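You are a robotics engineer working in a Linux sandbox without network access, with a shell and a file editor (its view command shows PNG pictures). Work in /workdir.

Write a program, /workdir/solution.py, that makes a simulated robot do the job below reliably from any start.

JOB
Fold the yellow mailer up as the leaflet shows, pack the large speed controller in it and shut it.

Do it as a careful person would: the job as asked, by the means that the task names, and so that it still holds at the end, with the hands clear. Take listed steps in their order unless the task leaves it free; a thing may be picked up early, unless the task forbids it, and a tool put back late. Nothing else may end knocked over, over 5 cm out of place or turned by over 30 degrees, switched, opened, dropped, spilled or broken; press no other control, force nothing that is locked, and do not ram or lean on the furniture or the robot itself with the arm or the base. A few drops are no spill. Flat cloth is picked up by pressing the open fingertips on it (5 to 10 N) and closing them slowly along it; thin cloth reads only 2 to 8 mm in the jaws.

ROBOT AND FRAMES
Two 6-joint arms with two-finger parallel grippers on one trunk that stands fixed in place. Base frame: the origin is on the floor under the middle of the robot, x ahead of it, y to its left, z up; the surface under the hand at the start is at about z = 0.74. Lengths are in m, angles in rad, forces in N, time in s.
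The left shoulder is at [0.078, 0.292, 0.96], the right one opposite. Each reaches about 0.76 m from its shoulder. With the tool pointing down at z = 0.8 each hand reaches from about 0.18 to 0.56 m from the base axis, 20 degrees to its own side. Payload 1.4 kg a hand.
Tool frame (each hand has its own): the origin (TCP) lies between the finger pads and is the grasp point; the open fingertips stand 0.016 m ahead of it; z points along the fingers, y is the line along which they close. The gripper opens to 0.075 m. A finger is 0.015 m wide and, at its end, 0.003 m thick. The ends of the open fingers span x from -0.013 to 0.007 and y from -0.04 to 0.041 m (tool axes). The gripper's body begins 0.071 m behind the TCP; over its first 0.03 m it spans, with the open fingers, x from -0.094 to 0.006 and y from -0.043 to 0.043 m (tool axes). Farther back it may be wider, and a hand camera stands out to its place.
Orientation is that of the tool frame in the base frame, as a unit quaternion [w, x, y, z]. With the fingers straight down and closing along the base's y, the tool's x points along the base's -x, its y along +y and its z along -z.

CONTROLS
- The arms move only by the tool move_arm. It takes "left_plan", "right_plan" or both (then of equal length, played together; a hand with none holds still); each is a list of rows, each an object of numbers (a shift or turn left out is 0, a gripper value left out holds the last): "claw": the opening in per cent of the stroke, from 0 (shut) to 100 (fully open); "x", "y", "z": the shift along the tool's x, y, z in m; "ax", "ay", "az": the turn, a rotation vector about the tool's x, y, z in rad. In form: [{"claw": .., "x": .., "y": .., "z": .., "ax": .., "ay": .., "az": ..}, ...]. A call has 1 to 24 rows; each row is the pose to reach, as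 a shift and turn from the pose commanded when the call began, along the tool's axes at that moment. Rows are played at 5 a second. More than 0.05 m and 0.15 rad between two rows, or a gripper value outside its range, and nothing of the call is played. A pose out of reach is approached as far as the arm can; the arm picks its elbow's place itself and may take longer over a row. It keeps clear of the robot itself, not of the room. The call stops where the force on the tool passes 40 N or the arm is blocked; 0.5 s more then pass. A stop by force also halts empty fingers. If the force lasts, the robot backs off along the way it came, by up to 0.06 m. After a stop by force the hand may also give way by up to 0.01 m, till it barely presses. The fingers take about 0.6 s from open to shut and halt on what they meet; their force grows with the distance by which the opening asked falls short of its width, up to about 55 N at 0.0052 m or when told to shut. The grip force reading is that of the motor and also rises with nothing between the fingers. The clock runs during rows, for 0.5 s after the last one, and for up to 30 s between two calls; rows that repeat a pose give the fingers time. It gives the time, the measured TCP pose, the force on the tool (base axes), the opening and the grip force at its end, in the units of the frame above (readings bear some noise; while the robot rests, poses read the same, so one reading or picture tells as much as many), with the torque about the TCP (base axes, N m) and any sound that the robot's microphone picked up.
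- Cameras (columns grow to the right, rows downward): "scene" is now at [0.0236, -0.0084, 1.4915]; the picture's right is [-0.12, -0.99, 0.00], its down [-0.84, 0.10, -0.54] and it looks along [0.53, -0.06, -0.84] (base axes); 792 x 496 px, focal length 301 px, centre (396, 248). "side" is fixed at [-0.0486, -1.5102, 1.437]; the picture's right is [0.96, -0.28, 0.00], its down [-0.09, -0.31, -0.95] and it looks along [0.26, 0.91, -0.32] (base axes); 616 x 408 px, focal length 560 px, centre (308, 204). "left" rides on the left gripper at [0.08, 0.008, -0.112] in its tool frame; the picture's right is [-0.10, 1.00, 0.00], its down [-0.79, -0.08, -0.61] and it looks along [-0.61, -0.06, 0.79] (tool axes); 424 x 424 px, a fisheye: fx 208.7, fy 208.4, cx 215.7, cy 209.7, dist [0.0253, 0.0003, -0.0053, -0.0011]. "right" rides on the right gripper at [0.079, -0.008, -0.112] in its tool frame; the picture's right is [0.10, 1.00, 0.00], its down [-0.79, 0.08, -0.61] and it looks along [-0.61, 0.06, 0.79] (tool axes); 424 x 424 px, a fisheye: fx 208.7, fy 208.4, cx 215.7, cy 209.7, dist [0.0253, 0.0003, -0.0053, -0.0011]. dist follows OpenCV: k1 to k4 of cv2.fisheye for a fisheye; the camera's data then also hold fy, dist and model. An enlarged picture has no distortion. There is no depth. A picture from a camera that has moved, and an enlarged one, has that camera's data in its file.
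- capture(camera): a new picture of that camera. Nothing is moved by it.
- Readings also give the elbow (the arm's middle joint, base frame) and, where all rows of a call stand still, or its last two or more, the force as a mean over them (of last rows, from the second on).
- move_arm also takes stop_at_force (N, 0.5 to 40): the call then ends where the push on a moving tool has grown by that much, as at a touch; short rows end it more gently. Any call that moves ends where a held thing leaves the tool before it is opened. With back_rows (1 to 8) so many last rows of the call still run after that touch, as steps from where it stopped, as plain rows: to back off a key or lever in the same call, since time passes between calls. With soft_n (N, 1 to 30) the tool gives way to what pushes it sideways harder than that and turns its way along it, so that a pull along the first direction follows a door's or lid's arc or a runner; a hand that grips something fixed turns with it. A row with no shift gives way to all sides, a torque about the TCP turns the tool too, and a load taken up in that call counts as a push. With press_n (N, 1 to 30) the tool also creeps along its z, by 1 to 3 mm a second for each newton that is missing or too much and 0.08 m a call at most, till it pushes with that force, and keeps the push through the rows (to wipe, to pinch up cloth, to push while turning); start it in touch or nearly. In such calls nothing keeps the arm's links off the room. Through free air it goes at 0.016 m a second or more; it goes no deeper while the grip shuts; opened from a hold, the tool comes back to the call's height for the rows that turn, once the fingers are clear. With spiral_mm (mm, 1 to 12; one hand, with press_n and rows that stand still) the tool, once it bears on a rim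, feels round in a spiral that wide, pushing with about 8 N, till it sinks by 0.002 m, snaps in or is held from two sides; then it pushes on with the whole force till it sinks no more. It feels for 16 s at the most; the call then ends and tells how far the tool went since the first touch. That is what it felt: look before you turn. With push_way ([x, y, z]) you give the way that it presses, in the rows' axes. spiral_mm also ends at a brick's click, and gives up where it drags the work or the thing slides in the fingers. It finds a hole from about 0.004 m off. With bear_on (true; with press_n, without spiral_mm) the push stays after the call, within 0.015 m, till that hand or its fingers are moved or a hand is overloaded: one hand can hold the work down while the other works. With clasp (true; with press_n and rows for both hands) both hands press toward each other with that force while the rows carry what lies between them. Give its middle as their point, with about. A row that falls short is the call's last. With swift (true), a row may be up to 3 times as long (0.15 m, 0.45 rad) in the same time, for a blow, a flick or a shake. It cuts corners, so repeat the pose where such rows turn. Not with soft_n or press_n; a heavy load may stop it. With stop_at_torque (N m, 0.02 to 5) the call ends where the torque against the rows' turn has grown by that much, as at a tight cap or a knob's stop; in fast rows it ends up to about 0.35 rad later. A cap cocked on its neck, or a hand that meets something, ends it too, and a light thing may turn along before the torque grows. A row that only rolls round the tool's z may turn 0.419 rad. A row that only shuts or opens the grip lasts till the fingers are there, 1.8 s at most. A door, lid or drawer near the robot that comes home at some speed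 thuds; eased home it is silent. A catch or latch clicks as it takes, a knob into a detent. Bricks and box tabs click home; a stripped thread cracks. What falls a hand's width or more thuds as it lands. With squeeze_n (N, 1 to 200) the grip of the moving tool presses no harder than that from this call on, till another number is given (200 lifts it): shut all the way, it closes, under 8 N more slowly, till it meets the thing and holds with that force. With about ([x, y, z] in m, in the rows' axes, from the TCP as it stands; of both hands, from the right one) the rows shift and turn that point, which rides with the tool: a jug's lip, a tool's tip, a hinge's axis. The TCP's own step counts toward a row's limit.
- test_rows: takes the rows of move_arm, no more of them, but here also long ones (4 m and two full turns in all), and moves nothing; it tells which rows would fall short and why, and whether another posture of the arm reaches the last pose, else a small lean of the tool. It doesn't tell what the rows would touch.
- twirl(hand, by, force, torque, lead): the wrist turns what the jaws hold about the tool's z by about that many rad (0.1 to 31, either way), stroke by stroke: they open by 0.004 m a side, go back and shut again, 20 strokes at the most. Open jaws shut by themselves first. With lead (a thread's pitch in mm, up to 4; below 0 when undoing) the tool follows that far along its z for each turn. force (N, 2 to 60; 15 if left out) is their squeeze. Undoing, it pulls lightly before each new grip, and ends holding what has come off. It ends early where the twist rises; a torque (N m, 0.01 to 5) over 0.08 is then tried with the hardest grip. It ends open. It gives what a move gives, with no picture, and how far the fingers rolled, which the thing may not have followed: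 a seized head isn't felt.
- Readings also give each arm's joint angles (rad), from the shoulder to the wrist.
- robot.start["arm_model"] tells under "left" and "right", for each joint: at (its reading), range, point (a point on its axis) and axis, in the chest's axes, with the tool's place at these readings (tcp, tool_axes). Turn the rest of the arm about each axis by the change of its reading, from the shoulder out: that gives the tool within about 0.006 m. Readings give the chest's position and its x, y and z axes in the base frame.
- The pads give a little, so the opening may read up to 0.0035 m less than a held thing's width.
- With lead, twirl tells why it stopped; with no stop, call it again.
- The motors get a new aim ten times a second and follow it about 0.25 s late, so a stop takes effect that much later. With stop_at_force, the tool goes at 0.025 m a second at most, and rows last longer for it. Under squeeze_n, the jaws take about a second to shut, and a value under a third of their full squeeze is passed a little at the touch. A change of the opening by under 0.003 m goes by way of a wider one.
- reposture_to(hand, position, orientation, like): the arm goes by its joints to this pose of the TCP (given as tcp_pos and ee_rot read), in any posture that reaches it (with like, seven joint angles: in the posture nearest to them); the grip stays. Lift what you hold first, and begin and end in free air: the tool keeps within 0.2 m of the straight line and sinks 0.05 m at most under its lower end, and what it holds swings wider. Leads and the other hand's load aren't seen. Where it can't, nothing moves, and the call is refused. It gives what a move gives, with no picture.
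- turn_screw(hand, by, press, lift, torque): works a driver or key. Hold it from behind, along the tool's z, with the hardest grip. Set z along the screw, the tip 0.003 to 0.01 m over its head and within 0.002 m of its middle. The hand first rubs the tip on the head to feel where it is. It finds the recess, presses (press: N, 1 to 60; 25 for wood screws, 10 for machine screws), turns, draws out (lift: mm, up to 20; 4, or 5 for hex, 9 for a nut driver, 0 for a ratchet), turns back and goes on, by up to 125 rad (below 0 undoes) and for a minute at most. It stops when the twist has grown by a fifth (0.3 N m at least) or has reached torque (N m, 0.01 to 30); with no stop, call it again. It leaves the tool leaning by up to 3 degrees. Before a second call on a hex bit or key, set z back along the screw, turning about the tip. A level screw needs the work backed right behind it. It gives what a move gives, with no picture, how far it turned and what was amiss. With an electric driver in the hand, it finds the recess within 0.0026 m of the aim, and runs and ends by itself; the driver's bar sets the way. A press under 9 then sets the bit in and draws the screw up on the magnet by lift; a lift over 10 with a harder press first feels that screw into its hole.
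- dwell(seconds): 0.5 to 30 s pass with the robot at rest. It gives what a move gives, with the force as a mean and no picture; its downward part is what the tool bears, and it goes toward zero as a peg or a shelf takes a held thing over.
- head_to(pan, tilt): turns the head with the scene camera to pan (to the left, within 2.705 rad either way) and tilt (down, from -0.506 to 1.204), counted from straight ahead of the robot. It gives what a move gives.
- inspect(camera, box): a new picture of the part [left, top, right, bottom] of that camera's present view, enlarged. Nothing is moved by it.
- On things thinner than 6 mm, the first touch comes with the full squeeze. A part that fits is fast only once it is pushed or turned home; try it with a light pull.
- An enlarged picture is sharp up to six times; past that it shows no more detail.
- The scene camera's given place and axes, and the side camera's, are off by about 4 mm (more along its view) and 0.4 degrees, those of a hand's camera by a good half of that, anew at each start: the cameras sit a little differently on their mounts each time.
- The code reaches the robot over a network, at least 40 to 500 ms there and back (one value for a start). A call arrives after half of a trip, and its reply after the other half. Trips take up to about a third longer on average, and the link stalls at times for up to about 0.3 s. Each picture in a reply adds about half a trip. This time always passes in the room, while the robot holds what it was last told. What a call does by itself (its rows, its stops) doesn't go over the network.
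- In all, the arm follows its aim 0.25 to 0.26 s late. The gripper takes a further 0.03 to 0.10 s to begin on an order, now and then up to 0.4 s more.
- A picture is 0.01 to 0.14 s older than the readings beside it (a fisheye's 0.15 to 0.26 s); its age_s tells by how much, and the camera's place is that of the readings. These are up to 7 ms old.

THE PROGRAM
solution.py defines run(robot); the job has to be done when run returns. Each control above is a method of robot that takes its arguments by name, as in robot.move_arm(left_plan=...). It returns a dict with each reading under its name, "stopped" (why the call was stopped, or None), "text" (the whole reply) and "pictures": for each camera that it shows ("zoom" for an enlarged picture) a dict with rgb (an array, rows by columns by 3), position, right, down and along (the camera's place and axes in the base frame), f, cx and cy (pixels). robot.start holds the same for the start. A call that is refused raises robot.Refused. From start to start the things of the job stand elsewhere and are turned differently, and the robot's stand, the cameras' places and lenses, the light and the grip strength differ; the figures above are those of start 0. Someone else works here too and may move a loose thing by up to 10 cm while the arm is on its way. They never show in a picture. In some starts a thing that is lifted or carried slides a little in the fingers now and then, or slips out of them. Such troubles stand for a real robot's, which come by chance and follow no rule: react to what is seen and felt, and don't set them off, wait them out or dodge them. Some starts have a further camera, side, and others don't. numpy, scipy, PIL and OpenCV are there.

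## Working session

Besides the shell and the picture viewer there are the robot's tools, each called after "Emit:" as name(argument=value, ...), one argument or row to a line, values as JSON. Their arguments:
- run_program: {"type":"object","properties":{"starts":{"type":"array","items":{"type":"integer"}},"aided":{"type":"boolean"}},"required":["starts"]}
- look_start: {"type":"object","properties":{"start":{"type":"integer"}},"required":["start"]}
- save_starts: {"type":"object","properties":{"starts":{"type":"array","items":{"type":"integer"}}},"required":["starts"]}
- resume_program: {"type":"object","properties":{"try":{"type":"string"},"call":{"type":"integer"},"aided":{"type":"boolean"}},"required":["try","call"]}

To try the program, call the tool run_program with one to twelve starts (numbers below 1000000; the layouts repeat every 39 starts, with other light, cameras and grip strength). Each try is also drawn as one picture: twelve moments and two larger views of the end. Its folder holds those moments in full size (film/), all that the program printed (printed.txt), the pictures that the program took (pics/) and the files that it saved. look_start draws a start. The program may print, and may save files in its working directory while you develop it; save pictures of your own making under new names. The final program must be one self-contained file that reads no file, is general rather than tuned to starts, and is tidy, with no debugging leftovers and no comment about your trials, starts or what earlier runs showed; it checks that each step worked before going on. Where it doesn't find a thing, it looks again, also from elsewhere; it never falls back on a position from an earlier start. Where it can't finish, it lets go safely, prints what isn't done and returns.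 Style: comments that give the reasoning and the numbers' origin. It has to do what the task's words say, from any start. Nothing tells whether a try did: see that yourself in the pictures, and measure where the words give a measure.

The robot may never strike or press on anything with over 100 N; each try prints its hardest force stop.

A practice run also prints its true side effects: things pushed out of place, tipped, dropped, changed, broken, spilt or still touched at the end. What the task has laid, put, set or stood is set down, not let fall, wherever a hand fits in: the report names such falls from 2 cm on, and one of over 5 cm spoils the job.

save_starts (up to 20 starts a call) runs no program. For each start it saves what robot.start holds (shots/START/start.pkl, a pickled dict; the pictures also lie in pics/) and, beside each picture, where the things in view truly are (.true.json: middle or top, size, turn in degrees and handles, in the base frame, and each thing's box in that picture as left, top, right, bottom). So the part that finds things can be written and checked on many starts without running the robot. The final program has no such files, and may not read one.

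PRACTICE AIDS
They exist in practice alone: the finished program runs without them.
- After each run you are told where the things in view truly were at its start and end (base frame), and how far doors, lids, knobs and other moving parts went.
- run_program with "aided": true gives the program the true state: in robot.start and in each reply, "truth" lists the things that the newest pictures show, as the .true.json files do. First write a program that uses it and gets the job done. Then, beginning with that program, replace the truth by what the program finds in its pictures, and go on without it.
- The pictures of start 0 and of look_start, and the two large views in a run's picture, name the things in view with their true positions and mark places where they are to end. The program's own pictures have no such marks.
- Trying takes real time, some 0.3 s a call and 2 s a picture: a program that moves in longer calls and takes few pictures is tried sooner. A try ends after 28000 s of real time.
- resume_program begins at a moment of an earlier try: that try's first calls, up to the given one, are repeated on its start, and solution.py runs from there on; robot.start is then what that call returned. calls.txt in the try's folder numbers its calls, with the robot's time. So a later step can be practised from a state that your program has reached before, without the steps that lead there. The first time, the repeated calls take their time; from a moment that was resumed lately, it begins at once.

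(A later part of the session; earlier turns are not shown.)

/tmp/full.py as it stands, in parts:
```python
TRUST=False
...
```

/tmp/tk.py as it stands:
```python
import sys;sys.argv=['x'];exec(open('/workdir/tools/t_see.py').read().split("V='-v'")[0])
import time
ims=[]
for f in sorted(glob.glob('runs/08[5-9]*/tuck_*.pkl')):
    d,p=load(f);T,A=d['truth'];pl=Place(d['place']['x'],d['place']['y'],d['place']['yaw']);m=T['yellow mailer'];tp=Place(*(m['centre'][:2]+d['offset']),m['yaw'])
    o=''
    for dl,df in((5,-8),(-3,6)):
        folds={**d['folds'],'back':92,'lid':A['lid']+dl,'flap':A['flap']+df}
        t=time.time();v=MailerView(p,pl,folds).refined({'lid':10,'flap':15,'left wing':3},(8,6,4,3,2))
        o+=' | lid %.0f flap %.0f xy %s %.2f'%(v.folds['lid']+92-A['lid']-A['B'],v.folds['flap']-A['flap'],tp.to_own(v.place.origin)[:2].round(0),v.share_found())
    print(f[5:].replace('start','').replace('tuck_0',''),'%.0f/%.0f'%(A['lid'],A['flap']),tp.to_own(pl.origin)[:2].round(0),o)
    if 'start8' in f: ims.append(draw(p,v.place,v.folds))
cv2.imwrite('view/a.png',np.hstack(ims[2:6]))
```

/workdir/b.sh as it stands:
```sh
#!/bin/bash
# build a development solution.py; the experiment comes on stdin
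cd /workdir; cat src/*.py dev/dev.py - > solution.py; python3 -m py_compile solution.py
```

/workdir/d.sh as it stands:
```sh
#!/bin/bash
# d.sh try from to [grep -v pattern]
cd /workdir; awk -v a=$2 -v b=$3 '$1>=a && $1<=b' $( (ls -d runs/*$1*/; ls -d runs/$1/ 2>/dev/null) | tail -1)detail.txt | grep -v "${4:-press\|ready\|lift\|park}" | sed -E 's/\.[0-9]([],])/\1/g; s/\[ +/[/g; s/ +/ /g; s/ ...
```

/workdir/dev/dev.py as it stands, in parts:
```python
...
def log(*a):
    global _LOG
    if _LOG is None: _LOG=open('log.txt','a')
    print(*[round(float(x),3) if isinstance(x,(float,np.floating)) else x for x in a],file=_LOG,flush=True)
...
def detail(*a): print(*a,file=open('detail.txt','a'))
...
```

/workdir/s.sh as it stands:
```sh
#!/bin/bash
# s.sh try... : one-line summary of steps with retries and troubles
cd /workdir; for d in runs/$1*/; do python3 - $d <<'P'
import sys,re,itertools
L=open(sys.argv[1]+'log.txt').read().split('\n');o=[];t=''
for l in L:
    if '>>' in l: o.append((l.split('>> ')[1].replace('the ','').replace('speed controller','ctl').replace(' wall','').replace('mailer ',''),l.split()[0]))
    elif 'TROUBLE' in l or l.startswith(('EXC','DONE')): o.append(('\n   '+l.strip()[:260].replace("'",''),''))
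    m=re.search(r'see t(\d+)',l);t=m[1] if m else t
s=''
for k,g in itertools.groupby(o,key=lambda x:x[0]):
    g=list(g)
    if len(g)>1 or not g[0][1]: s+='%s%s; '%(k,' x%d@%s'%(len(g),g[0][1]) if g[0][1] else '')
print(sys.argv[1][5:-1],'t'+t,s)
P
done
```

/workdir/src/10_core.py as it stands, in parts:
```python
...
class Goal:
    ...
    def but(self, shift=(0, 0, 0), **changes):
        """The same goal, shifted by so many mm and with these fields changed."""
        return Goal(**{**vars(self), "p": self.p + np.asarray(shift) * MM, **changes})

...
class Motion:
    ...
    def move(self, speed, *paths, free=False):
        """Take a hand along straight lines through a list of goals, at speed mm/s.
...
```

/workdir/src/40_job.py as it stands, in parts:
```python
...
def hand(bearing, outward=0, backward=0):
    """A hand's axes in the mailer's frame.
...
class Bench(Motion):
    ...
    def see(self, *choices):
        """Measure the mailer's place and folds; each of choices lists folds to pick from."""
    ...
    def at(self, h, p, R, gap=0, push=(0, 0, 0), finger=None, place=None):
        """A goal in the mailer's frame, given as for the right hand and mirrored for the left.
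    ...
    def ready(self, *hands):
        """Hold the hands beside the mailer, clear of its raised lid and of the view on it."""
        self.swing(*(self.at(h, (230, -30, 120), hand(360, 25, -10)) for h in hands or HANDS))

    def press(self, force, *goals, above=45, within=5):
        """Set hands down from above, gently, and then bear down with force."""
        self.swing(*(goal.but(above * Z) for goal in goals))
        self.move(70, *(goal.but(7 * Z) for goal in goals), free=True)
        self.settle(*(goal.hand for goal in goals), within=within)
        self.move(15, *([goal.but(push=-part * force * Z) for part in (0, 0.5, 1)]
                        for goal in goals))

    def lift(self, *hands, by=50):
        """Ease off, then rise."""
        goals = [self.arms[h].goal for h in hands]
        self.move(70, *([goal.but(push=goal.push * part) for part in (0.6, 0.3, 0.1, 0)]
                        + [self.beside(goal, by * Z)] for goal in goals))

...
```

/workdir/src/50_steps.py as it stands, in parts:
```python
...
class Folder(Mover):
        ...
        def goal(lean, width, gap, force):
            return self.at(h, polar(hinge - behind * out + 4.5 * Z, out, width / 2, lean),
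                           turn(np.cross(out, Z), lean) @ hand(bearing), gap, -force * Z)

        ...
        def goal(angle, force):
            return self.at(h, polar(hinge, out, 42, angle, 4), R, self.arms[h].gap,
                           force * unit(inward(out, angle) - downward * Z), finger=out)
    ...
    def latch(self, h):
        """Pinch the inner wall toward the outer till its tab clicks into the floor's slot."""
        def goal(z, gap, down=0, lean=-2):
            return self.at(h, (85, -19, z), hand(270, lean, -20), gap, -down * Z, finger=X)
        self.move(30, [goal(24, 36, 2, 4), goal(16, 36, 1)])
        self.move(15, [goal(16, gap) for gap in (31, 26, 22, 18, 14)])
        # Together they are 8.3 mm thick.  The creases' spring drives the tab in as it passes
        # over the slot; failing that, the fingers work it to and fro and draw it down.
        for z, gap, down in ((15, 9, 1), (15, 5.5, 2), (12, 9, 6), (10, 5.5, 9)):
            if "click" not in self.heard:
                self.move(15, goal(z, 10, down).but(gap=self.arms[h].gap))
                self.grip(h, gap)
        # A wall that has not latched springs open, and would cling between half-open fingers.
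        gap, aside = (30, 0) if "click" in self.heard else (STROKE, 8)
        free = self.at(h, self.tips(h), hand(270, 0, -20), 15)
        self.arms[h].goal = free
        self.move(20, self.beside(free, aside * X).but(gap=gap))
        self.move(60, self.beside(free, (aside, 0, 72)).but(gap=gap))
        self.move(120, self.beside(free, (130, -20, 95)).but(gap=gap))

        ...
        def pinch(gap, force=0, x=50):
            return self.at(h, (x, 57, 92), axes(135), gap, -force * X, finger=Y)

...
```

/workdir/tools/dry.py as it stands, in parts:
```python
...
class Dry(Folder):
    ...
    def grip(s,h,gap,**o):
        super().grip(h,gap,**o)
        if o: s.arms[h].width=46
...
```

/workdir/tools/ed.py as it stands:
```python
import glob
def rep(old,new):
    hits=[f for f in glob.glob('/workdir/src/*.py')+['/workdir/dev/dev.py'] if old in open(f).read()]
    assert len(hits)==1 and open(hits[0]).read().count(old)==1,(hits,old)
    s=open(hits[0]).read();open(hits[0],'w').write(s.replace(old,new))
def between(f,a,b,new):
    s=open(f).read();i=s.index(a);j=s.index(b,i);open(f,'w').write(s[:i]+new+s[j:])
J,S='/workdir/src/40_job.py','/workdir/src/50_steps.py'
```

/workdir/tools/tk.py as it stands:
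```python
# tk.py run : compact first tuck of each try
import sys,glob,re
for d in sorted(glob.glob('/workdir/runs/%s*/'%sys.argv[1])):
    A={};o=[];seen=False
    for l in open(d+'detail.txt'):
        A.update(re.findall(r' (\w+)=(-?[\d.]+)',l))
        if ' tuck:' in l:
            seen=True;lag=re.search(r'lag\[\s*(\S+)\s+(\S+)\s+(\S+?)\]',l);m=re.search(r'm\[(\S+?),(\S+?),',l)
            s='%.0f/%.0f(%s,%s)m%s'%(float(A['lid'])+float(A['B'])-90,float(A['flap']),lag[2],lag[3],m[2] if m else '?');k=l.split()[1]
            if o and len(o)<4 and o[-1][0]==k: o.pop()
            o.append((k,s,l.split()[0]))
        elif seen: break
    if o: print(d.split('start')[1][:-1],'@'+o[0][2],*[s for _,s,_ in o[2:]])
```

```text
truly, at the start (base frame, m): yellow mailer middle [0.345, 0.229, 0.741], turned -25.0 degrees; large speed controller middle [0.305, -0.109, 0.758], turned 91.0 degrees; yellow mailer inside top [0.347, 0.232, 0.743], turned -25.0 degrees; yellow mailer front wall middle [0.312, 0.158, 0.741], turned to 0.0 degrees (shut 90.0, open 0.0); yellow mailer left outer wall middle [0.245, 0.275, 0.741], turned to -0.0 degrees (shut 90.0, open 0.0); yellow mailer left back ear middle [0.285, 0.341, 0.741], turned to 0.0 degrees (shut 90.0, open 0.0); yellow mailer left wall top middle [0.218, 0.288, 0.741], turned to -0.0 degrees (shut 90.0, open 0.0); yellow mailer right front ear middle [0.405, 0.116, 0.741], turned to -0.0 degrees (shut 90.0, open 0.0); yellow mailer left inner wall middle [0.192, 0.3, 0.741], turned to -0.0 degrees (shut 90.0, open 0.0); yellow mailer back wall middle [0.378, 0.3, 0.741], turned to -0.0 degrees (shut 90.0, open 0.0); yellow mailer left front ear middle [0.22, 0.202, 0.741], turned to -0.0 degrees (shut 90.0, open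 0.0); yellow mailer left lid wing middle [0.328, 0.408, 0.741], turned to 0.0 degrees (shut 90.0, open 0.0); yellow mailer lid middle [0.41, 0.369, 0.741], turned to -0.0 degrees (shut 90.0, open 0.0); orange plug middle [0.267, -0.199, 0.746], turned 0.0 degrees; red plug middle [0.212, -0.201, 0.746], turned 0.0 degrees; blue plug middle [0.322, -0.199, 0.746], turned 0.0 degrees
truly, at the end (base frame, m): yellow mailer middle [0.411, 0.081, 0.741], turned -85.0 degrees; large speed controller middle [0.42, 0.077, 0.761], turned 4.0 degrees; yellow mailer inside top [0.415, 0.081, 0.743], turned -85.0 degrees; orange plug middle [0.267, -0.431, 0.746], turned 180.0 degrees; blue plug middle [0.322, -0.431, 0.746], turned 180.0 degrees; orange lead middle [0.27, -0.315, 0.743]; red plug middle [0.212, -0.429, 0.746], turned 180.0 degrees; blue lead middle [0.325, -0.315, 0.743]; red lead middle [0.215, -0.315, 0.743]; orange plug middle [0.267, -0.199, 0.746], turned 0.0 degrees; blue plug middle [0.322, -0.199, 0.746], turned 0.0 degrees; red plug middle [0.212, -0.201, 0.746], turned 0.0 degrees; yellow mailer left wall top middle [0.405, 0.161, 0.795], turned to 85.4 degrees (shut 90.0, open 0.0); yellow mailer left front ear middle [0.375, 0.158, 0.767], turned to 89.4 degrees (shut 90.0, open 0.0); yellow mailer left outer wall middle [0.405, 0.164, 0.768], turned to 89.5 degrees (shut 90.0, open 0.0); yellow mailer left inner wall middle [0.405, 0.157, 0.769], turned to 93.8 degrees (shut 90.0, open 0.0)
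truly, parts that move: yellow mailer front wall turns from 90 (shut) to 0 (open) degrees: 0 at the start, -0.2 to 147 on the way, 88.1 at the end; yellow mailer left outer wall turns from 90 (shut) to 0 (open) degrees: -0 at the start, -1.4 to 90.5 on the way, 89.5 at the end; yellow mailer left back ear turns from 90 (shut) to 0 (open) degrees: 0 at the start, -31.6 to 156.4 on the way, 89.4 at the end; yellow mailer left wall top turns from 90 (shut) to 0 (open) degrees: -0 at the start, -2.8 to 99.3 on the way, 85.4 at the end; yellow mailer right front ear turns from 90 (shut) to 0 (open) degrees: -0 at the start, -28.4 to 150.7 on the way, 89.4 at the end; yellow mailer left inner wall turns from 90 (shut) to 0 (open) degrees: -0 at the start, -0 to 109.4 on the way, 93.8 at the end; yellow mailer back wall turns from 90 (shut) to 0 (open) degrees: -0 at the start, -0 to 149.3 on the way, 91.4 at the end; yellow mailer left front ear turns from 90 (shut) to 0 (open) degrees: -0 at the start, -28.4 to 151 on the way, 89.4 at the end

start 97: the program ran to its end; ended at 593 s after 252 calls; force stops 0; side effects: none; picture: runs/098_start97/film.png
truly, at the start (base frame, m): yellow mailer middle [0.351, 0.076, 0.741], turned -109.0 degrees; large speed controller middle [0.353, -0.222, 0.758], turned -41.0 degrees; yellow mailer inside top [0.354, 0.075, 0.743], turned -109.0 degrees; yellow mailer right inner wall middle [0.297, -0.084, 0.741], turned to -0.0 degrees (shut 90.0, open 0.0); yellow mailer front wall middle [0.277, 0.101, 0.741], turned to 0.0 degrees (shut 90.0, open 0.0); yellow mailer right wall top middle [0.306, -0.057, 0.741], turned to -0.0 degrees (shut 90.0, open 0.0); yellow mailer right outer wall middle [0.316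, -0.028, 0.741], turned to -0.0 degrees (shut 90.0, open 0.0); yellow mailer left front ear middle [0.311, 0.197, 0.741], turned to -0.0 degrees (shut 90.0, open 0.0); yellow mailer left outer wall middle [0.386, 0.18, 0.741], turned to -0.0 degrees (shut 90.0, open 0.0); yellow mailer right back ear middle [0.391, -0.045, 0.741], turned to 0.0 degrees (shut 90.0, open 0.0); yellow mailer left wall top middle [0.395, 0.208, 0.741], turned to -0.0 degrees (shut 90.0, open 0.0); yellow mailer back wall middle [0.425, 0.051, 0.741], turned to -0.0 degrees (shut 90.0, open 0.0); yellow mailer right front ear middle [0.245, 0.003, 0.741], turned to -0.0 degrees (shut 90.0, open 0.0); yellow mailer left back ear middle [0.456, 0.148, 0.741], turned to 0.0 degrees (shut 90.0, open 0.0); yellow mailer left inner wall middle [0.404, 0.236, 0.741], turned to -0.0 degrees (shut 90.0, open 0.0); yellow mailer right lid wing middle [0.469, -0.06, 0.741], turned to 0.0 degrees (shut 90.0, open 0.0)
truly, at the end (base frame, m): yellow mailer middle [0.39, 0.069, 0.742], turned -88.0 degrees; large speed controller middle [0.526, -0.33, 0.758], turned 10.0 degrees; yellow mailer inside top [0.394, 0.069, 0.743], turned -88.0 degrees; orange lead middle [0.32, -0.515, 0.743]; blue lead middle [0.375, -0.515, 0.743]; red lead middle [0.265, -0.515, 0.743]; orange plug middle [0.317, -0.399, 0.746], turned 0.0 degrees; blue plug middle [0.372, -0.399, 0.746], turned 0.0 degrees; red plug middle [0.262, -0.401, 0.746], turned 0.0 degrees; orange plug middle [0.317, -0.631, 0.746], turned 180.0 degrees; blue plug middle [0.372, -0.631, 0.746], turned 180.0 degrees; red plug middle [0.262, -0.629, 0.746], turned 180.0 degrees; yellow mailer left inner wall middle [0.382, 0.237, 0.744],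 turned to 6.8 degrees (shut 90.0, open 0.0); yellow mailer left lid wing middle [0.447, 0.163, 0.845], turned to 0.1 degrees (shut 90.0, open 0.0); yellow mailer left wall top middle [0.384, 0.208, 0.742], turned to -1.3 degrees (shut 90.0, open 0.0); yellow mailer left front ear middle [0.327, 0.168, 0.766], turned to -15.8 degrees (shut 90.0, open 0.0)
truly, parts that move: yellow mailer right inner wall turns from 90 (shut) to 0 (open) degrees: -0 at the start, -0.1 to 24.3 on the way, 5.4 at the end; yellow mailer front wall turns from 90 (shut) to 0 (open) degrees: 0 at the start, 0 to 148.2 on the way, 87.4 at the end; yellow mailer right wall top turns from 90 (shut) to 0 (open) degrees: -0 at the start, -3.2 to 12.5 on the way, -1.4 at the end; yellow mailer right outer wall turns from 90 (shut) to 0 (open) degrees: -0 at the start, -1.2 to 0.8 on the way, 0 at the end; yellow mailer left front ear turns from 90 (shut) to 0 (open) degrees: -0 at the start, -33.9 to 1.1 on the way, -15.8 at the end; yellow mailer left outer wall turns from 90 (shut) to 0 (open) degrees: -0 at the start, -1.5 to 0.6 on the way, 0.2 at the end; yellow mailer right back ear turns from 90 (shut) to 0 (open) degrees: 0 at the start, -27.8 to 0.1 on the way, -12 at the end; yellow mailer left wall top turns from 90 (shut) to 0 (open) degrees: -0 at the start, -3.1 to 11.3 on the way, -1.3 at the end

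start 98: the program ran to its end; ended at 1451 s after 550 calls; force stops 0; side effects: none; picture: runs/098_start98/film.png
truly, at the start (base frame, m): yellow mailer middle [0.301, 0.225, 0.741], turned -112.0 degrees; large speed controller middle [0.5, 0.01, 0.758], turned 150.0 degrees; yellow mailer inside top [0.305, 0.223, 0.743], turned -112.0 degrees; orange lead middle [0.32, -0.315, 0.743]; yellow mailer left wall top middle [0.353, 0.355, 0.741], turned to -0.0 degrees (shut 90.0, open 0.0); yellow mailer left front ear middle [0.268, 0.348, 0.741], turned to -0.0 degrees (shut 90.0, open 0.0); red lead middle [0.265, -0.315, 0.743]; yellow mailer left inner wall middle [0.364, 0.382, 0.741], turned to -0.0 degrees (shut 90.0, open 0.0); yellow mailer left outer wall middle [0.342, 0.327, 0.741], turned to -0.0 degrees (shut 90.0, open 0.0); orange plug middle [0.317, -0.431, 0.746], turned 180.0 degrees; blue lead middle [0.375, -0.315, 0.743]; red plug middle [0.262, -0.429, 0.746], turned 180.0 degrees; blue plug middle [0.372, -0.431, 0.746], turned 180.0 degrees; yellow mailer left back ear middle [0.41, 0.292, 0.741], turned to 0.0 degrees (shut 90.0, open 0.0); yellow mailer front wall middle [0.229, 0.254, 0.741], turned to 0.0 degrees (shut 90.0, open 0.0); orange plug middle [0.317, -0.199, 0.746], turned 0.0 degrees
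truly, at the end (base frame, m): yellow mailer middle [0.39, 0.06, 0.741], turned -81.0 degrees; large speed controller middle [0.396, 0.059, 0.761], turned 98.0 degrees; yellow mailer inside top [0.394, 0.061, 0.743], turned -81.0 degrees; red plug middle [0.262, -0.429, 0.746], turned 180.0 degrees; orange plug middle [0.317, -0.431, 0.746], turned 180.0 degrees; red lead middle [0.265, -0.315, 0.743]; orange lead middle [0.32, -0.315, 0.743]; blue plug middle [0.372, -0.431, 0.746], turned 180.0 degrees; blue lead middle [0.375, -0.315, 0.743]; red plug middle [0.262, -0.201, 0.746], turned 0.0 degrees; orange plug middle [0.317, -0.199, 0.746], turned 0.0 degrees; blue plug middle [0.372, -0.199, 0.746], turned 0.0 degrees; yellow mailer left wall top middle [0.378, 0.14, 0.795], turned to 85.2 degrees (shut 90.0, open 0.0); yellow mailer left front ear middle [0.348, 0.135, 0.768], turned to 89.4 degrees (shut 90.0, open 0.0); yellow mailer left outer wall middle [0.378, 0.143, 0.768], turned to 89.5 degrees (shut 90.0, open 0.0); yellow mailer left inner wall middle [0.379, 0.136, 0.769], turned to 94.0 degrees (shut 90.0, open 0.0)
truly, parts that move: yellow mailer left wall top turns from 90 (shut) to 0 (open) degrees: -0 at the start, -3.2 to 98.9 on the way, 85.2 at the end; yellow mailer left front ear turns from 90 (shut) to 0 (open) degrees: -0 at the start, -28.2 to 154.8 on the way, 89.4 at the end; yellow mailer left inner wall turns from 90 (shut) to 0 (open) degrees: -0 at the start, -0 to 110.6 on the way, 94 at the end; yellow mailer left outer wall turns from 90 (shut) to 0 (open) degrees: -0 at the start, -1.5 to 90.5 on the way, 89.5 at the end; yellow mailer left back ear turns from 90 (shut) to 0 (open) degrees: 0 at the start, -56.4 to 156.9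 on the way, 89.4 at the end; yellow mailer front wall turns from 90 (shut) to 0 (open) degrees: 0 at the start, 0 to 146.9 on the way, 86.6 at the end; yellow mailer back wall turns from 90 (shut) to 0 (open) degrees: -0 at the start, -0 to 156.1 on the way, 91.4 at the end; yellow mailer lid turns from 90 (shut) to 0 (open) degrees: -0 at the start, -4.7 to 91.2 on the way, 91.1 at the end
```

```bash
cd /workdir; ./s.sh 098 | uniq | cut -c1-250 | awk 'NR<60'; python3 tools/tk.py 098 | cut -c1-200
```

```text
098_start80 t1196 pry up front x4@138; lock right x2@286; lock left x2@359; 
   DONE; 
098_start82 t1201 
   TROUBLE [set_aside] Failed(the speed controller is no longer where it was); pry up front x5@154; lock right x2@300; 
   DONE; 
098_start84 t1401 set ctl aside x2@24; pry up front x8@167; 
   TROUBLE [step, latch, grip] Failed(stopped in row 1 (right hand): the force on the tool passed it; lock left x2@438; 
   DONE; 
098_start88 t1534 set ctl aside x2@24; pry up front x6@169; lock right x2@342; lock left x2@417; 
   TROUBLE [step] Failed(the speed controller is no longer where it was); 
   DONE; 
098_start89 t1319 slide into reach x2@50; pry up front x4@163; slide on x2@229; slide on x2@262; lock right x2@326; lock left x2@406; 
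   DONE; 
098_start91 t550 pry up front x4@157; 
   EXC [(experiment, 2165), (do_job, 1987), (find_controller, 2086), (find_controller, 1013), (guesses, 1011), (park, 1082), (swing, 295), (follow, 2151), (follow, 353), (play, 399)] Failed(stopped in row 12 (left hand): the arm was blocked; ; 
098_start92 t1304 slide into reach x2@52; pry up front x5@166; lock right x2@317; lock left x2@390; 
   DONE; 
098_start93 t1144 pry up front x4@141; 
   TROUBLE [step, raise_side, move, follow, follow] Failed(stopped in row 6 (right hand): the force on the tool passed it; lock left x2@348; 
   DONE; 
098_start95 t 
   TROUBLE [set_aside] Failed(the speed controller is out of reach); 
   TROUBLE [stroke, clear_controller, clear_controller, ensure] Failed(could not set the speed controller aside: the speed controller; 
   TROUBLE [set_aside] Failed(the speed controller is out of reach); 
   TROUBLE [stroke, clear_controller, clear_controller, ensure] Failed(could not set the speed controller aside: the speed controller; 
   TROUBLE [set_aside] Failed(the speed controller is out of reach); 
   TROUBLE [stroke, clear_controller, clear_controller, ensure] Failed(could not set the speed controller aside: the speed controller; 
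   TROUBLE [set_aside] Failed(the speed controller is out of reach); 
   TROUBLE [stroke, clear_controller, clear_controller, ensure] Failed(could not set the speed controller aside: the speed controller; 
   TROUBLE [set_aside] Failed(the speed controller is out of reach); 
   TROUBLE [stroke, clear_controller, clear_controller, ensure] Failed(could not set the speed controller aside: the speed controller; 
   TROUBLE [set_aside] Failed(the speed controller is out of reach); 
   TROUBLE [stroke, clear_controller, clear_controller, ensure] Failed(could not set the speed controller aside: the speed controller; 
   TROUBLE [set_aside] Failed(the speed controller is out of reach); 
   TROUBLE [stroke, clear_controller, clear_controller, ensure] Failed(could not set the speed controller aside: the speed controller; 
   TROUBLE [set_aside] Failed(the speed controller is out of reach); 
   TROUBLE [stroke, clear_controller, clear_controller, ensure] Failed(could not set the speed controller aside: the speed controller; 
   TROUBLE [set_aside] Failed(the speed controller is out of reach); 
   TROUBLE [stroke, clear_controller, clear_controller, ensure] Failed(could not set the speed controller aside: the speed controller; 
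   TROUBLE [set_aside] Failed(the speed controller is out of reach); 
   TROUBLE [stroke, clear_controller, clear_controller, ensure] Failed(could not set the speed controller aside: the speed controller; 
   TROUBLE [set_aside] Failed(the speed controller is out of reach); 
   TROUBLE [stroke, clear_controller, clear_controller, ensure] Failed(could not set the speed controller aside: the speed controller; 
   TROUBLE [set_aside] Failed(the speed controller is out of reach); 
   TROUBLE [stroke, clear_controller, clear_controller, ensure] Failed(could not set the speed controller aside: the speed controller; 
   EXC [(experiment, 2165), (do_job, 1976), (lay_out, 2091), (lay_out, 1366), (ensure, 2129), (ensure, 1145)] Failed(could not slide the mailer into reach: could not set the speed controller aside: the speed controller is out of reach); 
098_start96 t1371 pry up front x4@149; slide on x4@241; lock right x4@323; 
   DONE; 
098_start97 t586 pry up front x4@145; 
   EXC [(experiment, 2165), (do_job, 1987), (find_controller, 2086), (find_controller, 1013), (guesses, 1011), (park, 1082), (swing, 295), (follow, 2151), (follow, 353), (play, 399)] Failed(stopped in row 12 (left hand): the arm was blocked (; 
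098_start98 t1446 pry up front x3@157; fold back x2@214; lock right x2@306; lock left x2@382; 
   DONE; 
80 @496 -2/59(1,1)m-5
82 @501 -3/48(0,1)m-9 -1/59(1,1)m-9
84 @575 -2/59(1,2)m-7
88 @580 -3/48(0,1)m-11 -2/59(1,-1)m-11
89 @539 -3/57(2,1)m-10
92 @533 -2/60(1,-1)m-1
93 @479 -3/46(-1,0)m5 -1/50(1,6)m5
96 @579 -1/57(0,1)m-3
98 @528 -2/54(1,3)m-3
```

```bash
cd /workdir && for t in 80 82 96; do awk '/>> lock the right/{f=1} />> lock the left/{f=0} f' runs/098_start$t/log.txt | cut -c1-170; done; ./d.sh 098_start80 305 340 | cut -c1-170
```

```text
286 >> lock the right wall
  !! 314 ['stopped in row 8 (right hand): the held thing']
  !! 318 ['stopped in row 1 (right hand): the held thing']
333 see t743 0.396 0.068 -88.1 F=85 B=87 rO=89 rT=86 rI=93 ERR[0.  0.4] -0.1 t0 rT:86/80 rfe:84/89 rI:93/100
333 >> lock the right wall
  !! 345 ['heard: click']
354 see t800 0.394 0.072 -89.8 F=90 ERR[-0.   0.8] 0.2 t0 rT:86/80 rfe:84/89 rI:93/99
300 >> lock the right wall
  !! 325 ['stopped in row 7 (right hand): the held thing']
  !! 329 ['stopped in row 1 (right hand): the held thing']
344 see t765 0.400 0.075 -89.2 F=85 B=85 lI=6 rO=89 rT=83 rI=96 ERR[-0.9  0.9] -0.2 t0 rT:83/76 rfe:84/89 rI:96/103
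344 >> lock the right wall
  !! 367 ['heard: click']
372 see t838 0.399 0.076 -89.2  ERR[-0.6  0.8] -0.2 t0 rT:83/79 rfe:84/89 rI:96/100
323 >> lock the right wall
  !! 348 ['stopped in row 8 (right hand): the held thing']
365 see t809 0.397 0.059 -87.2 F=86 B=85 rO=51 rT=50 rI=70 ERR[0.3 0.2] -0.2 t0 rT:50/55 rI:70/63
365 >> lock the right wall
395 see t879 0.408 0.069 -87.5 rO=89 rT=86 rI=93 ERR[0.5 0.4] -0.5 t0 rT:86/70 rfe:86/90
395 >> lock the right wall
  !! 418 ['stopped in row 3 (right hand): the held thing']
428 see t950 0.412 0.079 -88.5 lI=6 ERR[0.1 1. ] -0.5 t0 rT:86/77 rfe:86/89 rI:93/102
428 >> lock the right wall
  !! 446 ['heard: click']
451 see t1008 0.410 0.078 -88.3 rT=83 rI=96 ERR[0.3 1.2] -0.3 t0 rfe:86/89
305 raise_side670 lag[0 1 0] R[190,-28,19]f[-1,-2,2]w45 m[0,-4,1] rI=6 rT=-1.4
306 raise_side672 lag[4 0 -3] R[166,-29,22]f[2,1,-4]w45 m[0,-4,1] rI=10 rO=3.3 rT=2.1
307 raise_side677 lag[-4 0 3] R[75,-29,114]f[2,-3,1]w45 m[0,-4,1] F=86 rI=16 rO=77 rT=7 rbe=88 rfe=88
308 raise_side679 lag[0 4 3] R[168,-26,117]f[-1,1,-3]w45 m[0,-4,1] rI=9 rT=1.2 rbe=86 rfe=84
309 step737 lag[2 0 0] R[162,-19,40]f[2,-3,1] m[0,-4,1] rO=37
310 step738 lag[-3 1 -2] lag[1 2 2] R[66,-17,40]f[3,1,4]w36 m[0,-4,1] rI=22 rO=90 rT=94 rbe=90 rfe=90
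312 step746 lag[0 1 1] L[-166,-25,106]f[2,4,0] R[65,-17,39]f[2,1,3]w36 m[0,-5,1] 
313 latch705 lag[-1 2 3] R[66,-16,18]f[4,-3,3]w36 g1 m[0,-4,1] rI=47 rT=98
316 latch706 lag[-7 2 3] R[70,-16,18]f[-3,2,-2]w14 g2 m[-6,-5,2] rI=100 rO=89 rT=73
317 latch711 lag[-9 3 5] R[70,-15,19]f[-1,-1,6]w14 g3 m[-6,-5,1] 
321 latch711 lag[-7 3 3] R[73,-15,17]f[-1,-1,7]w9 g9 m[-5,-4,1] -1 t0 rI=107
323 latch711 lag[-7 4 6] R[73,-15,18]f[-1,-1,11]w9 g26 m[-5,-4,1] -1 t0 
325 latch711 lag[7 -2 -4] R[87,-20,5]f[1,2,6]w9 g58 m[8,-4,1] B=87 rI=102 rO=90 rT=79
327 latch717 lag[0 1 -1] R[95,-19,5]f[-3,3,-2]w75 m[-4,-2,1] -1 t0 rI=100 rO=90
328 latch718 lag[-1 1 -1] R[94,-18,77]f[0,1,-2]w75 m[-4,-2,1] -1 t0 
329 latch719 lag[0 1 0] R[217,-39,100]f[-2,3,0]w75 m[-4,-2,1] -1 t0 
334 step728 lag[1 1 1] L[-155,-25,96]f[-2,-1,1] m[0,-4,1] 
338 square_wall656 lag[-1 -1 0] R[130,-84,66]f[-1,3,0] m[0,-4,1] 
339 square_wall657 lag[1 0 0] R[63,-82,36]f[3,-2,2] m[0,-4,1] 
340 square_wall658 lag[-3 -2 2] R[58,-55,41]f[2,-6,2] m[0,-4,1] F=91 rT=80
```

```bash
cd /workdir && cat > tools/lt.py <<'E'
import sys,re,glob
for d in sorted(glob.glob('runs/%s_*'%sys.argv[1])):
    ev={}
    for l in open(d+'/log.txt'):
        m=re.match(r'  !! (\d+) (.*)',l)
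        if m: ev[int(m[1])]=('C' if 'click' in m[2] else '')+('h' if 'held' in m[2] else '')+('!' if '40 N' in m[2] else '')
    A={};o=[];inl=False;last=0;h='r'
    for l in open(d+'/detail.txt'):
        m=re.match(r'(\d+) ([a-z_]+)',l)
        if not m: continue
        n=int(m[1]);ch=dict(re.findall(r' ([rl][OTI])=([-\d.]+)',l));A.update(ch)
        e=''.join(ev.get(k,'') for k in range(last+1,n+1));last=n
        if m[2]=='latch':
            if not inl:
                h='l' if float(A.get('lO',0))>60 else 'r';o.append('\n  '+h)
            inl=True;lag=re.search(r'lag\[(\S+) (\S+) (\S+)\]',l);w=re.search(r'w(\d+)( g\d+)?',l)
            if w and int(w[1])>70 and not e and not ch: continue
            o.append('%s/%s%s(%s%s)'%(A.get(h+'T'),A.get(h+'I'),e,lag[1]+','+lag[3] if lag else '',' w'+w[1] if w else ''))
        else:
            inl=False
            if 'C' in e: o.append('[C %s %s]'%(m[2],A.get(h+'T')))
    print(d[9:],' '.join(o))
E
python3 tools/lt.py 098 | cut -c1-190
```

```text
start80 
  r 98/47( w36) 73/100h( w14) 73/100( w14) 73/107h( w9) 73/107( w9) 79/102( w9) 79/100( w75) [C step 80] 
  r 80/100( w36) 80/99( w14) 80/99( w30) 80/99( w30) 80/99( w30) 
  l 99/48(0,4 w36) 72/102h(8,4 w14) 72/102(6,3 w14) 70/110(3,2 w9) 70/110(3,6 w9) 76/104(1,1 w10) 76/102(0,1 w75) 
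  l 79/100( w36) 79/100(1,0 w14) 80/99(2,0 w14) 80/99Ch(0,0 w30) 80/99( w30) 80/99(0,2 w30)
start82 
  r 98/49(0,2 w36) 72/103h( w14) 72/103( w14) 69/111h( w9) 69/111( w9) 76/105( w10) 76/103( w75) 
  r 78/101( w35) 78/101( w14) 78/101( w14) 78/101C( w29) 78/101(2,0 w29) 78/101( w29) 
  l 98/49( w35) 72/102h(6,2 w14) 70/108( w13) 78/102h(-2,-1 w10) 78/102( w9) 80/100C(-2,-3 w10) 80/99( w30) 80/99( w30) 80/99(0,1 w30)
start84 
  r 97/50( w36) 72/101h( w14) 72/103( w14) 69/111h( w9) 69/111( w9) 
  r 78/101( w36) 79/100( w14) 79/100( w14) 79/100C( w31) 79/100( w31) 79/100(-2,-1 w31) 
  l 99/48( w35) 74/99h(7,3 w15) 74/99( w15) 70/110h(9,4 w9) 70/110( w9) 77/104( w10) 77/102( w75) 
  l 78/101(-2,-2 w36) 78/101( w15) 80/99( w15) 80/99C( w30) 80/99( w30) 80/99(0,1 w30)
start88 
  r 98/48( w36) 71/104h( w14) 71/104( w14) 70/108( w15) 69/111(0,4 w9) 78/102( w9) 78/101(1,1 w75) 
  r 79/101( w36) 79/100(0,0 w14) 80/100(-1,-1 w14) 80/100C(0,0 w30) 80/100( w30) 80/100(0,0 w30) 
  l 99/49( w36) 72/103h(7,2 w14) 72/103(7,3 w14) 70/106(2,0 w13) 72/108(0,3 w9) 74/106(-3,-3 w10) 76/103(0,1 w75) 
  l 79/100( w35) 79/100(1,1 w14) 80/99( w14) 80/99C(1,1 w30) 80/99(0,2 w30) 80/99(1,1 w30)
start89 
  r 98/50( w35) 73/100h( w14) 72/102( w14) 69/111( w10) 69/111( w9) 73/107( w9) 74/104(0,2 w75) 
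  r 79/100( w36) 79/100( w14) 80/99(-1,-1 w14) 80/99Ch(0,1 w30) 80/99(4,1 w30) 80/99(0,1 w30) 
  l 99/50( w36) 71/104h(7,3 w15) 71/104( w15) 71/108( w10) 71/108( w9) 77/104(-9,-3 w10) 77/102( w75) 
  l 79/100(-2,-3 w36) 79/100(1,0 w14) 80/99C( w14) 80/99(0,1 w30) 80/99(0,0 w30) 80/99(1,1 w30)
start91 
start92 
  r 99/50(0,1 w35) 71/104h( w14) 71/104( w14) 69/111( w9) 69/111( w8) 70/110( w10) 76/103( w75) 
  r 78/101( w36) 78/101(0,1 w14) 80/100( w14) 80/100C( w30) 80/100(-1,-2 w30) 80/100( w30) 
  l 99/48(1,1 w36) 72/102h(6,2 w14) 72/102(7,3 w14) 71/110(5,2 w9) 71/110(5,5 w9) 77/104( w10) 78/101(2,1 w75) 
  l 80/99(-2,-3 w36) 80/99(2,0 w14) 81/98C( w14) 81/98h( w30) 81/98(1,0 w30) 81/98( w30)
start93 
  r 98/47( w35) 75/96h( w15) 75/96( w15) 80/99hC(3,0 w30) 80/99( w30) 80/99(2,0 w30) 
  l 99/48(2,3 w35) 73/101h(7,3 w14) 73/101( w14) 69/111(-2,-3 w9) 69/111(-3,-1 w9) 74/106(-4,-3 w10) 76/103( w75) 
  l 78/100( w35) 78/100(0,0 w14) 80/99( w14) 80/99C(1,0 w30) 80/99(0,0 w30) 80/99(1,0 w30)
start95 
start96 
  r 98/48( w36) 72/102h( w14) 72/102( w14) 69/111(-2,-1 w9) 69/111( w9) 69/111( w9) 55/63( w75) 
  r 70/82( w35) 70/105( w14) 72/103( w14) 69/111( w9) 69/111( w9) 70/110(-1,-2 w9) 70/109(1,0 w75) 
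  r 69/82( w36) 70/106( w14) 70/106(-1,-2 w14) 70/106( w13) 69/111( w9) 78/102h( w10) 78/102(-1,-1 w74) 
  r 78/101( w36) 79/101( w14) 79/99( w14) 79/99C( w30) 79/99( w30) 79/99( w30) 
  l 99/49(0,2 w36) 71/104h(7,3 w14) 71/104( w14) 72/108( w9) 72/108( w9) 79/100C(0,2 w30) 79/100(0,1 w30) 79/100(1,2 w30)
start97 
start98 
  r 99/49(0,1 w35) 71/105h( w14) 71/105(-2,-1 w14) 71/110(-1,-2 w9) 70/110( w8) 70/110( w10) 76/103( w75) 
  r 79/100( w36) 80/100( w14) 80/98C( w14) 80/98( w30) 80/98(0,1 w30) 80/98( w30) 
  l 99/48(0,2 w36) 71/104h(6,2 w14) 71/104(3,1 w14) 71/109(2,0 w10) 71/109(2,4 w9) 70/110(-2,-4 w9) 75/104(2,0 w75) 
  l 78/101(-2,-2 w35) 78/101( w14) 78/101(2,0 w14) 79/101(2,1 w10) 79/101(2,4 w9) 81/98C( w29) 81/98(0,2 w29) 81/98(0,1 w29)
```

```bash
cd /workdir && PYTHONPATH=tools python3 - <<'E'
from ed import *
between(S,'        # Together they are 8.3 mm thick.','        # A wall that has not latched','''        # It takes 10 N to scrape the tab along the floor, but it drops only under a light pinch.
        for down in (5, 8):
            if "click" not in self.heard:
                self.move(15, goal(16, 9).but(gap=self.arms[h].gap))
                self.grip(h, 0, squeeze_n=18)
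                self.options = {"squeeze_n": 4}
                self.move(15, [goal(z, 9, down).but(gap=0) for z in (13, 9)])
''')
rep('''        self.arms[h].goal = free
''','''        self.arms[h].goal, self.options = free, {"squeeze_n": 200}
''')
E
cat > /tmp/e.py <<'E'
RESUME=("098_start96",346);TRUST=True
def experiment(j):
    j.latch("right");j.ready();j.see()
    h="right"
    j.press(15, j.at(h, (78, -12, 58), hand(360, 5, -12)), above=30, within=1.5)
    j.lift(h, by=30)
E
./b.sh < /tmp/e.py; ./d.sh 098_start96 344 348 | cut -c1-100
```

```text
344 step738 lag[-4 -2 -5] lag[1 0 2] L[-35,-16,7]f[0,-1,21] R[66,-20,38]f[3,-2,4]w35 g1 m[-1,-1,1] F
346 step746 lag[1 0 1] L[-165,-26,106]f[0,2,0] R[65,-20,37]f[4,-2,4]w35 g2 m[-1,-1,1] 
347 latch705 lag[-6 0 2] R[60,-18,17]f[4,-3,3]w36 m[-5,0,1] rI=48
```

Emit:
resume_program(
  try="098_start96",
  call=346,
  aided=true,
)

```text
start 96: the program ran to its end; ended at 795 s after 9 calls; force stops 1, the hardest at 40 N; side effects: none; picture: runs/099_start96/film.png
truly, at the start (base frame, m): yellow mailer middle [0.345, 0.229, 0.741], turned -25.0 degrees; large speed controller middle [0.305, -0.109, 0.758], turned 91.0 degrees; yellow mailer inside top [0.347, 0.232, 0.743], turned -25.0 degrees; yellow mailer front wall middle [0.312, 0.158, 0.741], turned to 0.0 degrees (shut 90.0, open 0.0); yellow mailer left outer wall middle [0.245, 0.275, 0.741], turned to -0.0 degrees (shut 90.0, open 0.0); yellow mailer left back ear middle [0.285, 0.341, 0.741], turned to 0.0 degrees (shut 90.0, open 0.0); yellow mailer left wall top middle [0.218, 0.288, 0.741], turned to -0.0 degrees (shut 90.0, open 0.0); yellow mailer right front ear middle [0.405, 0.116, 0.741], turned to -0.0 degrees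 (shut 90.0, open 0.0); yellow mailer left inner wall middle [0.192, 0.3, 0.741], turned to -0.0 degrees (shut 90.0, open 0.0); yellow mailer back wall middle [0.378, 0.3, 0.741], turned to -0.0 degrees (shut 90.0, open 0.0); yellow mailer left front ear middle [0.22, 0.202, 0.741], turned to -0.0 degrees (shut 90.0, open 0.0); yellow mailer left lid wing middle [0.328, 0.408, 0.741], turned to 0.0 degrees (shut 90.0, open 0.0); yellow mailer lid middle [0.41, 0.369, 0.741], turned to -0.0 degrees (shut 90.0, open 0.0); orange plug middle [0.267, -0.199, 0.746], turned 0.0 degrees; red plug middle [0.212, -0.201, 0.746], turned 0.0 degrees; blue plug middle [0.322, -0.199, 0.746], turned 0.0 degrees
truly, at the end (base frame, m): yellow mailer middle [0.401, 0.066, 0.741], turned -89.0 degrees; large speed controller middle [0.577, -0.085, 0.758], turned 10.0 degrees; yellow mailer inside top [0.405, 0.067, 0.743], turned -89.0 degrees; yellow mailer right front ear middle [0.372, -0.014, 0.768], turned to 89.4 degrees (shut 90.0, open 0.0); yellow mailer right outer wall middle [0.403, -0.017, 0.768], turned to 89.6 degrees (shut 90.0, open 0.0); yellow mailer right inner wall middle [0.403, -0.01, 0.77], turned to 102.2 degrees (shut 90.0, open 0.0); yellow mailer right wall top middle [0.403, -0.014, 0.795], turned to 76.8 degrees (shut 90.0, open 0.0); yellow mailer right back ear middle [0.433, -0.013, 0.768], turned to 89.4 degrees (shut 90.0, open 0.0); yellow mailer front wall middle [0.348, 0.065, 0.768], turned to 86.0 degrees (shut 90.0, open 0.0); yellow mailer right lid wing middle [0.461, -0.023, 0.845], turned to 1.3 degrees (shut 90.0, open 0.0); yellow mailer left inner wall middle [0.397, 0.235, 0.744], turned to 6.2 degrees (shut 90.0, open 0.0); yellow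 mailer left lid wing middle [0.457, 0.159, 0.845], turned to 0.0 degrees (shut 90.0, open 0.0); yellow mailer back wall middle [0.454, 0.068, 0.768], turned to 86.4 degrees (shut 90.0, open 0.0); yellow mailer left front ear middle [0.368, 0.148, 0.768], turned to 84.7 degrees (shut 90.0, open 0.0); yellow mailer left wall top middle [0.398, 0.206, 0.742], turned to -0.9 degrees (shut 90.0, open 0.0); yellow mailer left outer wall middle [0.398, 0.176, 0.742], turned to 0.3 degrees (shut 90.0, open 0.0)
truly, parts that move: yellow mailer front wall turns from 90 (shut) to 0 (open) degrees: 0 at the start, -0.2 to 147 on the way, 86 at the end; yellow mailer left outer wall turns from 90 (shut) to 0 (open) degrees: -0 at the start, -1.4 to 1.4 on the way, 0.3 at the end; yellow mailer left back ear turns from 90 (shut) to 0 (open) degrees: 0 at the start, -31.6 to 156.4 on the way, 88.3 at the end; yellow mailer left wall top turns from 90 (shut) to 0 (open) degrees: -0 at the start, -2.8 to 10.9 on the way, -0.9 at the end; yellow mailer right front ear turns from 90 (shut) to 0 (open) degrees: -0 at the start, -28.4 to 150.7 on the way, 89.4 at the end; yellow mailer left inner wall turns from 90 (shut) to 0 (open) degrees: -0 at the start, -0 to 25.4 on the way, 6.2 at the end; yellow mailer back wall turns from 90 (shut) to 0 (open) degrees: -0 at the start, -0 to 149.3 on the way, 86.4 at the end; yellow mailer left front ear turns from 90 (shut) to 0 (open) degrees: -0 at the start, -28.4 to 151 on the way, 84.7 at the end
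```

```bash
cd /workdir && t=$(ls -t runs | head -1); echo $t; cat runs/$t/log.txt | cut -c1-150; ./d.sh $t 346 400 | cut -c1-150; tail -5 runs/098_start91/log.txt | cut -c1-400;  tail -5 runs/098_start97/log.txt | cut -c1-200; sed -n '/^def spot_controller/,/^class Table/p' src/*.py | head -70
```

```text
099_start96
  !! 355 ['stopped in row 2 (right hand): the force on the tool passed its limit at 40 N (the reading']
EXC [('experiment', 2167), ('latch', 1718), ('move', 287), ('follow', 2152), ('follow', 353), ('play', 399)] Failed('stopped in row 2 (right hand): th
347 latch705 lag[-3 0 3] L[-165,-26,106]f[2,3,-1] R[63,-18,17]f[3,-3,3]w34 g2 m[-3,0,1] 1 t0 B=87 F=86 lI=6 lT=-1.2 lfe=85 rI=49 rO=90 rT=99 rbe=90 rf
348 latch706 lag[-8 5 4] R[69,-13,19]f[-5,3,-1]w15 g9 m[-7,4,3] 1 t1 lO=1.4 rI=97 rO=89 rT=74
349 latch710 lag[-10 5 3] R[70,-13,19]f[-2,0,2]w15 g9 m[-5,4,2] 1 t1 
351 latch713 lag[-2 4 9] R[78,-15,17]f[-1,0,13]w9 g32 m[-2,3,1] 1 t0 rI=108 rO=90 rT=72
352 latch710 lag[-2 4 2] R[78,-14,17]f[-1,1,-2]w9 g32 m[-2,3,2] 1 t0 
354 latch713 lag[-2 4 9] R[78,-15,17]f[0,0,16]w9 g32 m[-2,3,1] 1 t0 
244 see t528 0.295 0.065 -89.7 B=86 lbe=-8 rbe=-8 ERR[-0.9 -0.2] 0.3 t0 
244 >> slide the mailer on
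253 see t550 0.389 0.065 -88.6 B=81 ERR[-0.2  0.4] 0.4 t0 
  !! 259 ['the left forearm leant on something, up to 41 N', 'hardest press of base, trunk or arm so far: 36 N', 'stopped in row 12 (left hand): the arm was blocked; the commanded pose is now the measured']
EXC [('experiment', 2165), ('do_job', 1987), ('find_controller', 2086), ('find_controller', 1013), ('guesses', 1011), ('park', 1082), ('swing', 295), ('follow', 2151), ('follow', 353), ('play', 399)] Failed('stopped in row 12 (left hand): the arm was blocked; the commanded pose is now the measured one')
237 see t563 0.350 0.065 -90.5 B=88 lbe=-12 rbe=-12 ERR[0.5 0.9] -0.5 t0 
237 >> slide the mailer on
246 see t586 0.391 0.064 -87.6 B=85 ERR[0.7 0.8] 0.4 t0 
  !! 252 ['the left forearm leant on something, up to 46 N', 'hardest press of base, trunk or arm so far: 37 N', 'stopped in row 12 (left hand): the arm was blocked (forearm on something outside); the
EXC [('experiment', 2165), ('do_job', 1987), ('find_controller', 2086), ('find_controller', 1013), ('guesses', 1011), ('park', 1082), ('swing', 295), ('follow', 2151), ('follow', 353), ('play', 399)] 
def spot_controller(picture):
    """The middles of the three patches most like the controller: small, dark, partly red."""
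    view, grid = top_view(picture, MIDDLE, 450, 3)
    dark, red = np.float32(is_black_or_red(view)), np.float32(is_red(view))
    core, wide = cv2.blur(dark, (15, 15)), cv2.blur(dark, (41, 41))
    score = core - wide + np.interp(cv2.blur(red, (15, 15)), (0, 0.1, 0.5, 0.7), (-1, 0, 0, -1))
    for _ in range(3):
        behind = grid[np.unravel_index(score.argmax(), score.shape)]
        score[np.linalg.norm(grid - behind, axis=-1) < 0.05] = -2
        # Its middle is 19 mm above the table, so nearer to the camera than the patch it hides.
        yield Place(*(behind + (picture.p - behind) * 19 * MM / (picture.p[2] - TABLE))[:2])


def fit_controller(picture, around, reach):
    """The controller's place within reach mm of around, or None if it isn't there."""
    share, place = match_silhouette(picture, is_black_or_red, [CONTROLLER], around,
                                    range(0, 180, 3), reach, 1)
    # A third of it looks red, but not the hub of its fan; a motor is red in the middle.
    red = is_red(top_view(picture, place, 80, 1)[0])
    whole, hub = (red[silhouette(picture.p, [place.to_base(part)], place, 80, 1) > 0].mean()
                  for part in (CONTROLLER, FAN_HUB))
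    return place if share > 0.55 and 0.08 < whole < 0.55 and hub < 0.5 else None


class Table:
```

```bash
cd /workdir && ./d.sh 097_start8 406 412 | cut -c1-150; ./d.sh 098_start80 354 360 | cut -c1-150;  ./d.sh 098_start82 372 378 | cut -c1-150; grep -o " rT=[0-9]*" runs/098_start82/detail.txt | tail -8 | tr '\n' ' '; grep " rT=8[1-9]" runs/098_start82/detail.txt | cut -c1-60
```

```text
360 step728 lag[0 1 1] R[155,-25,96]f[3,-2,0] m[0,-5,1] 
 rT=98  rT=72  rT=69  rT=76  rT=76  rT=77  rT=78  rT=85 376 press:1094 lag[-3  0  0] R[75.2,-11.7,58.2]f[-1,1,13] m[
```

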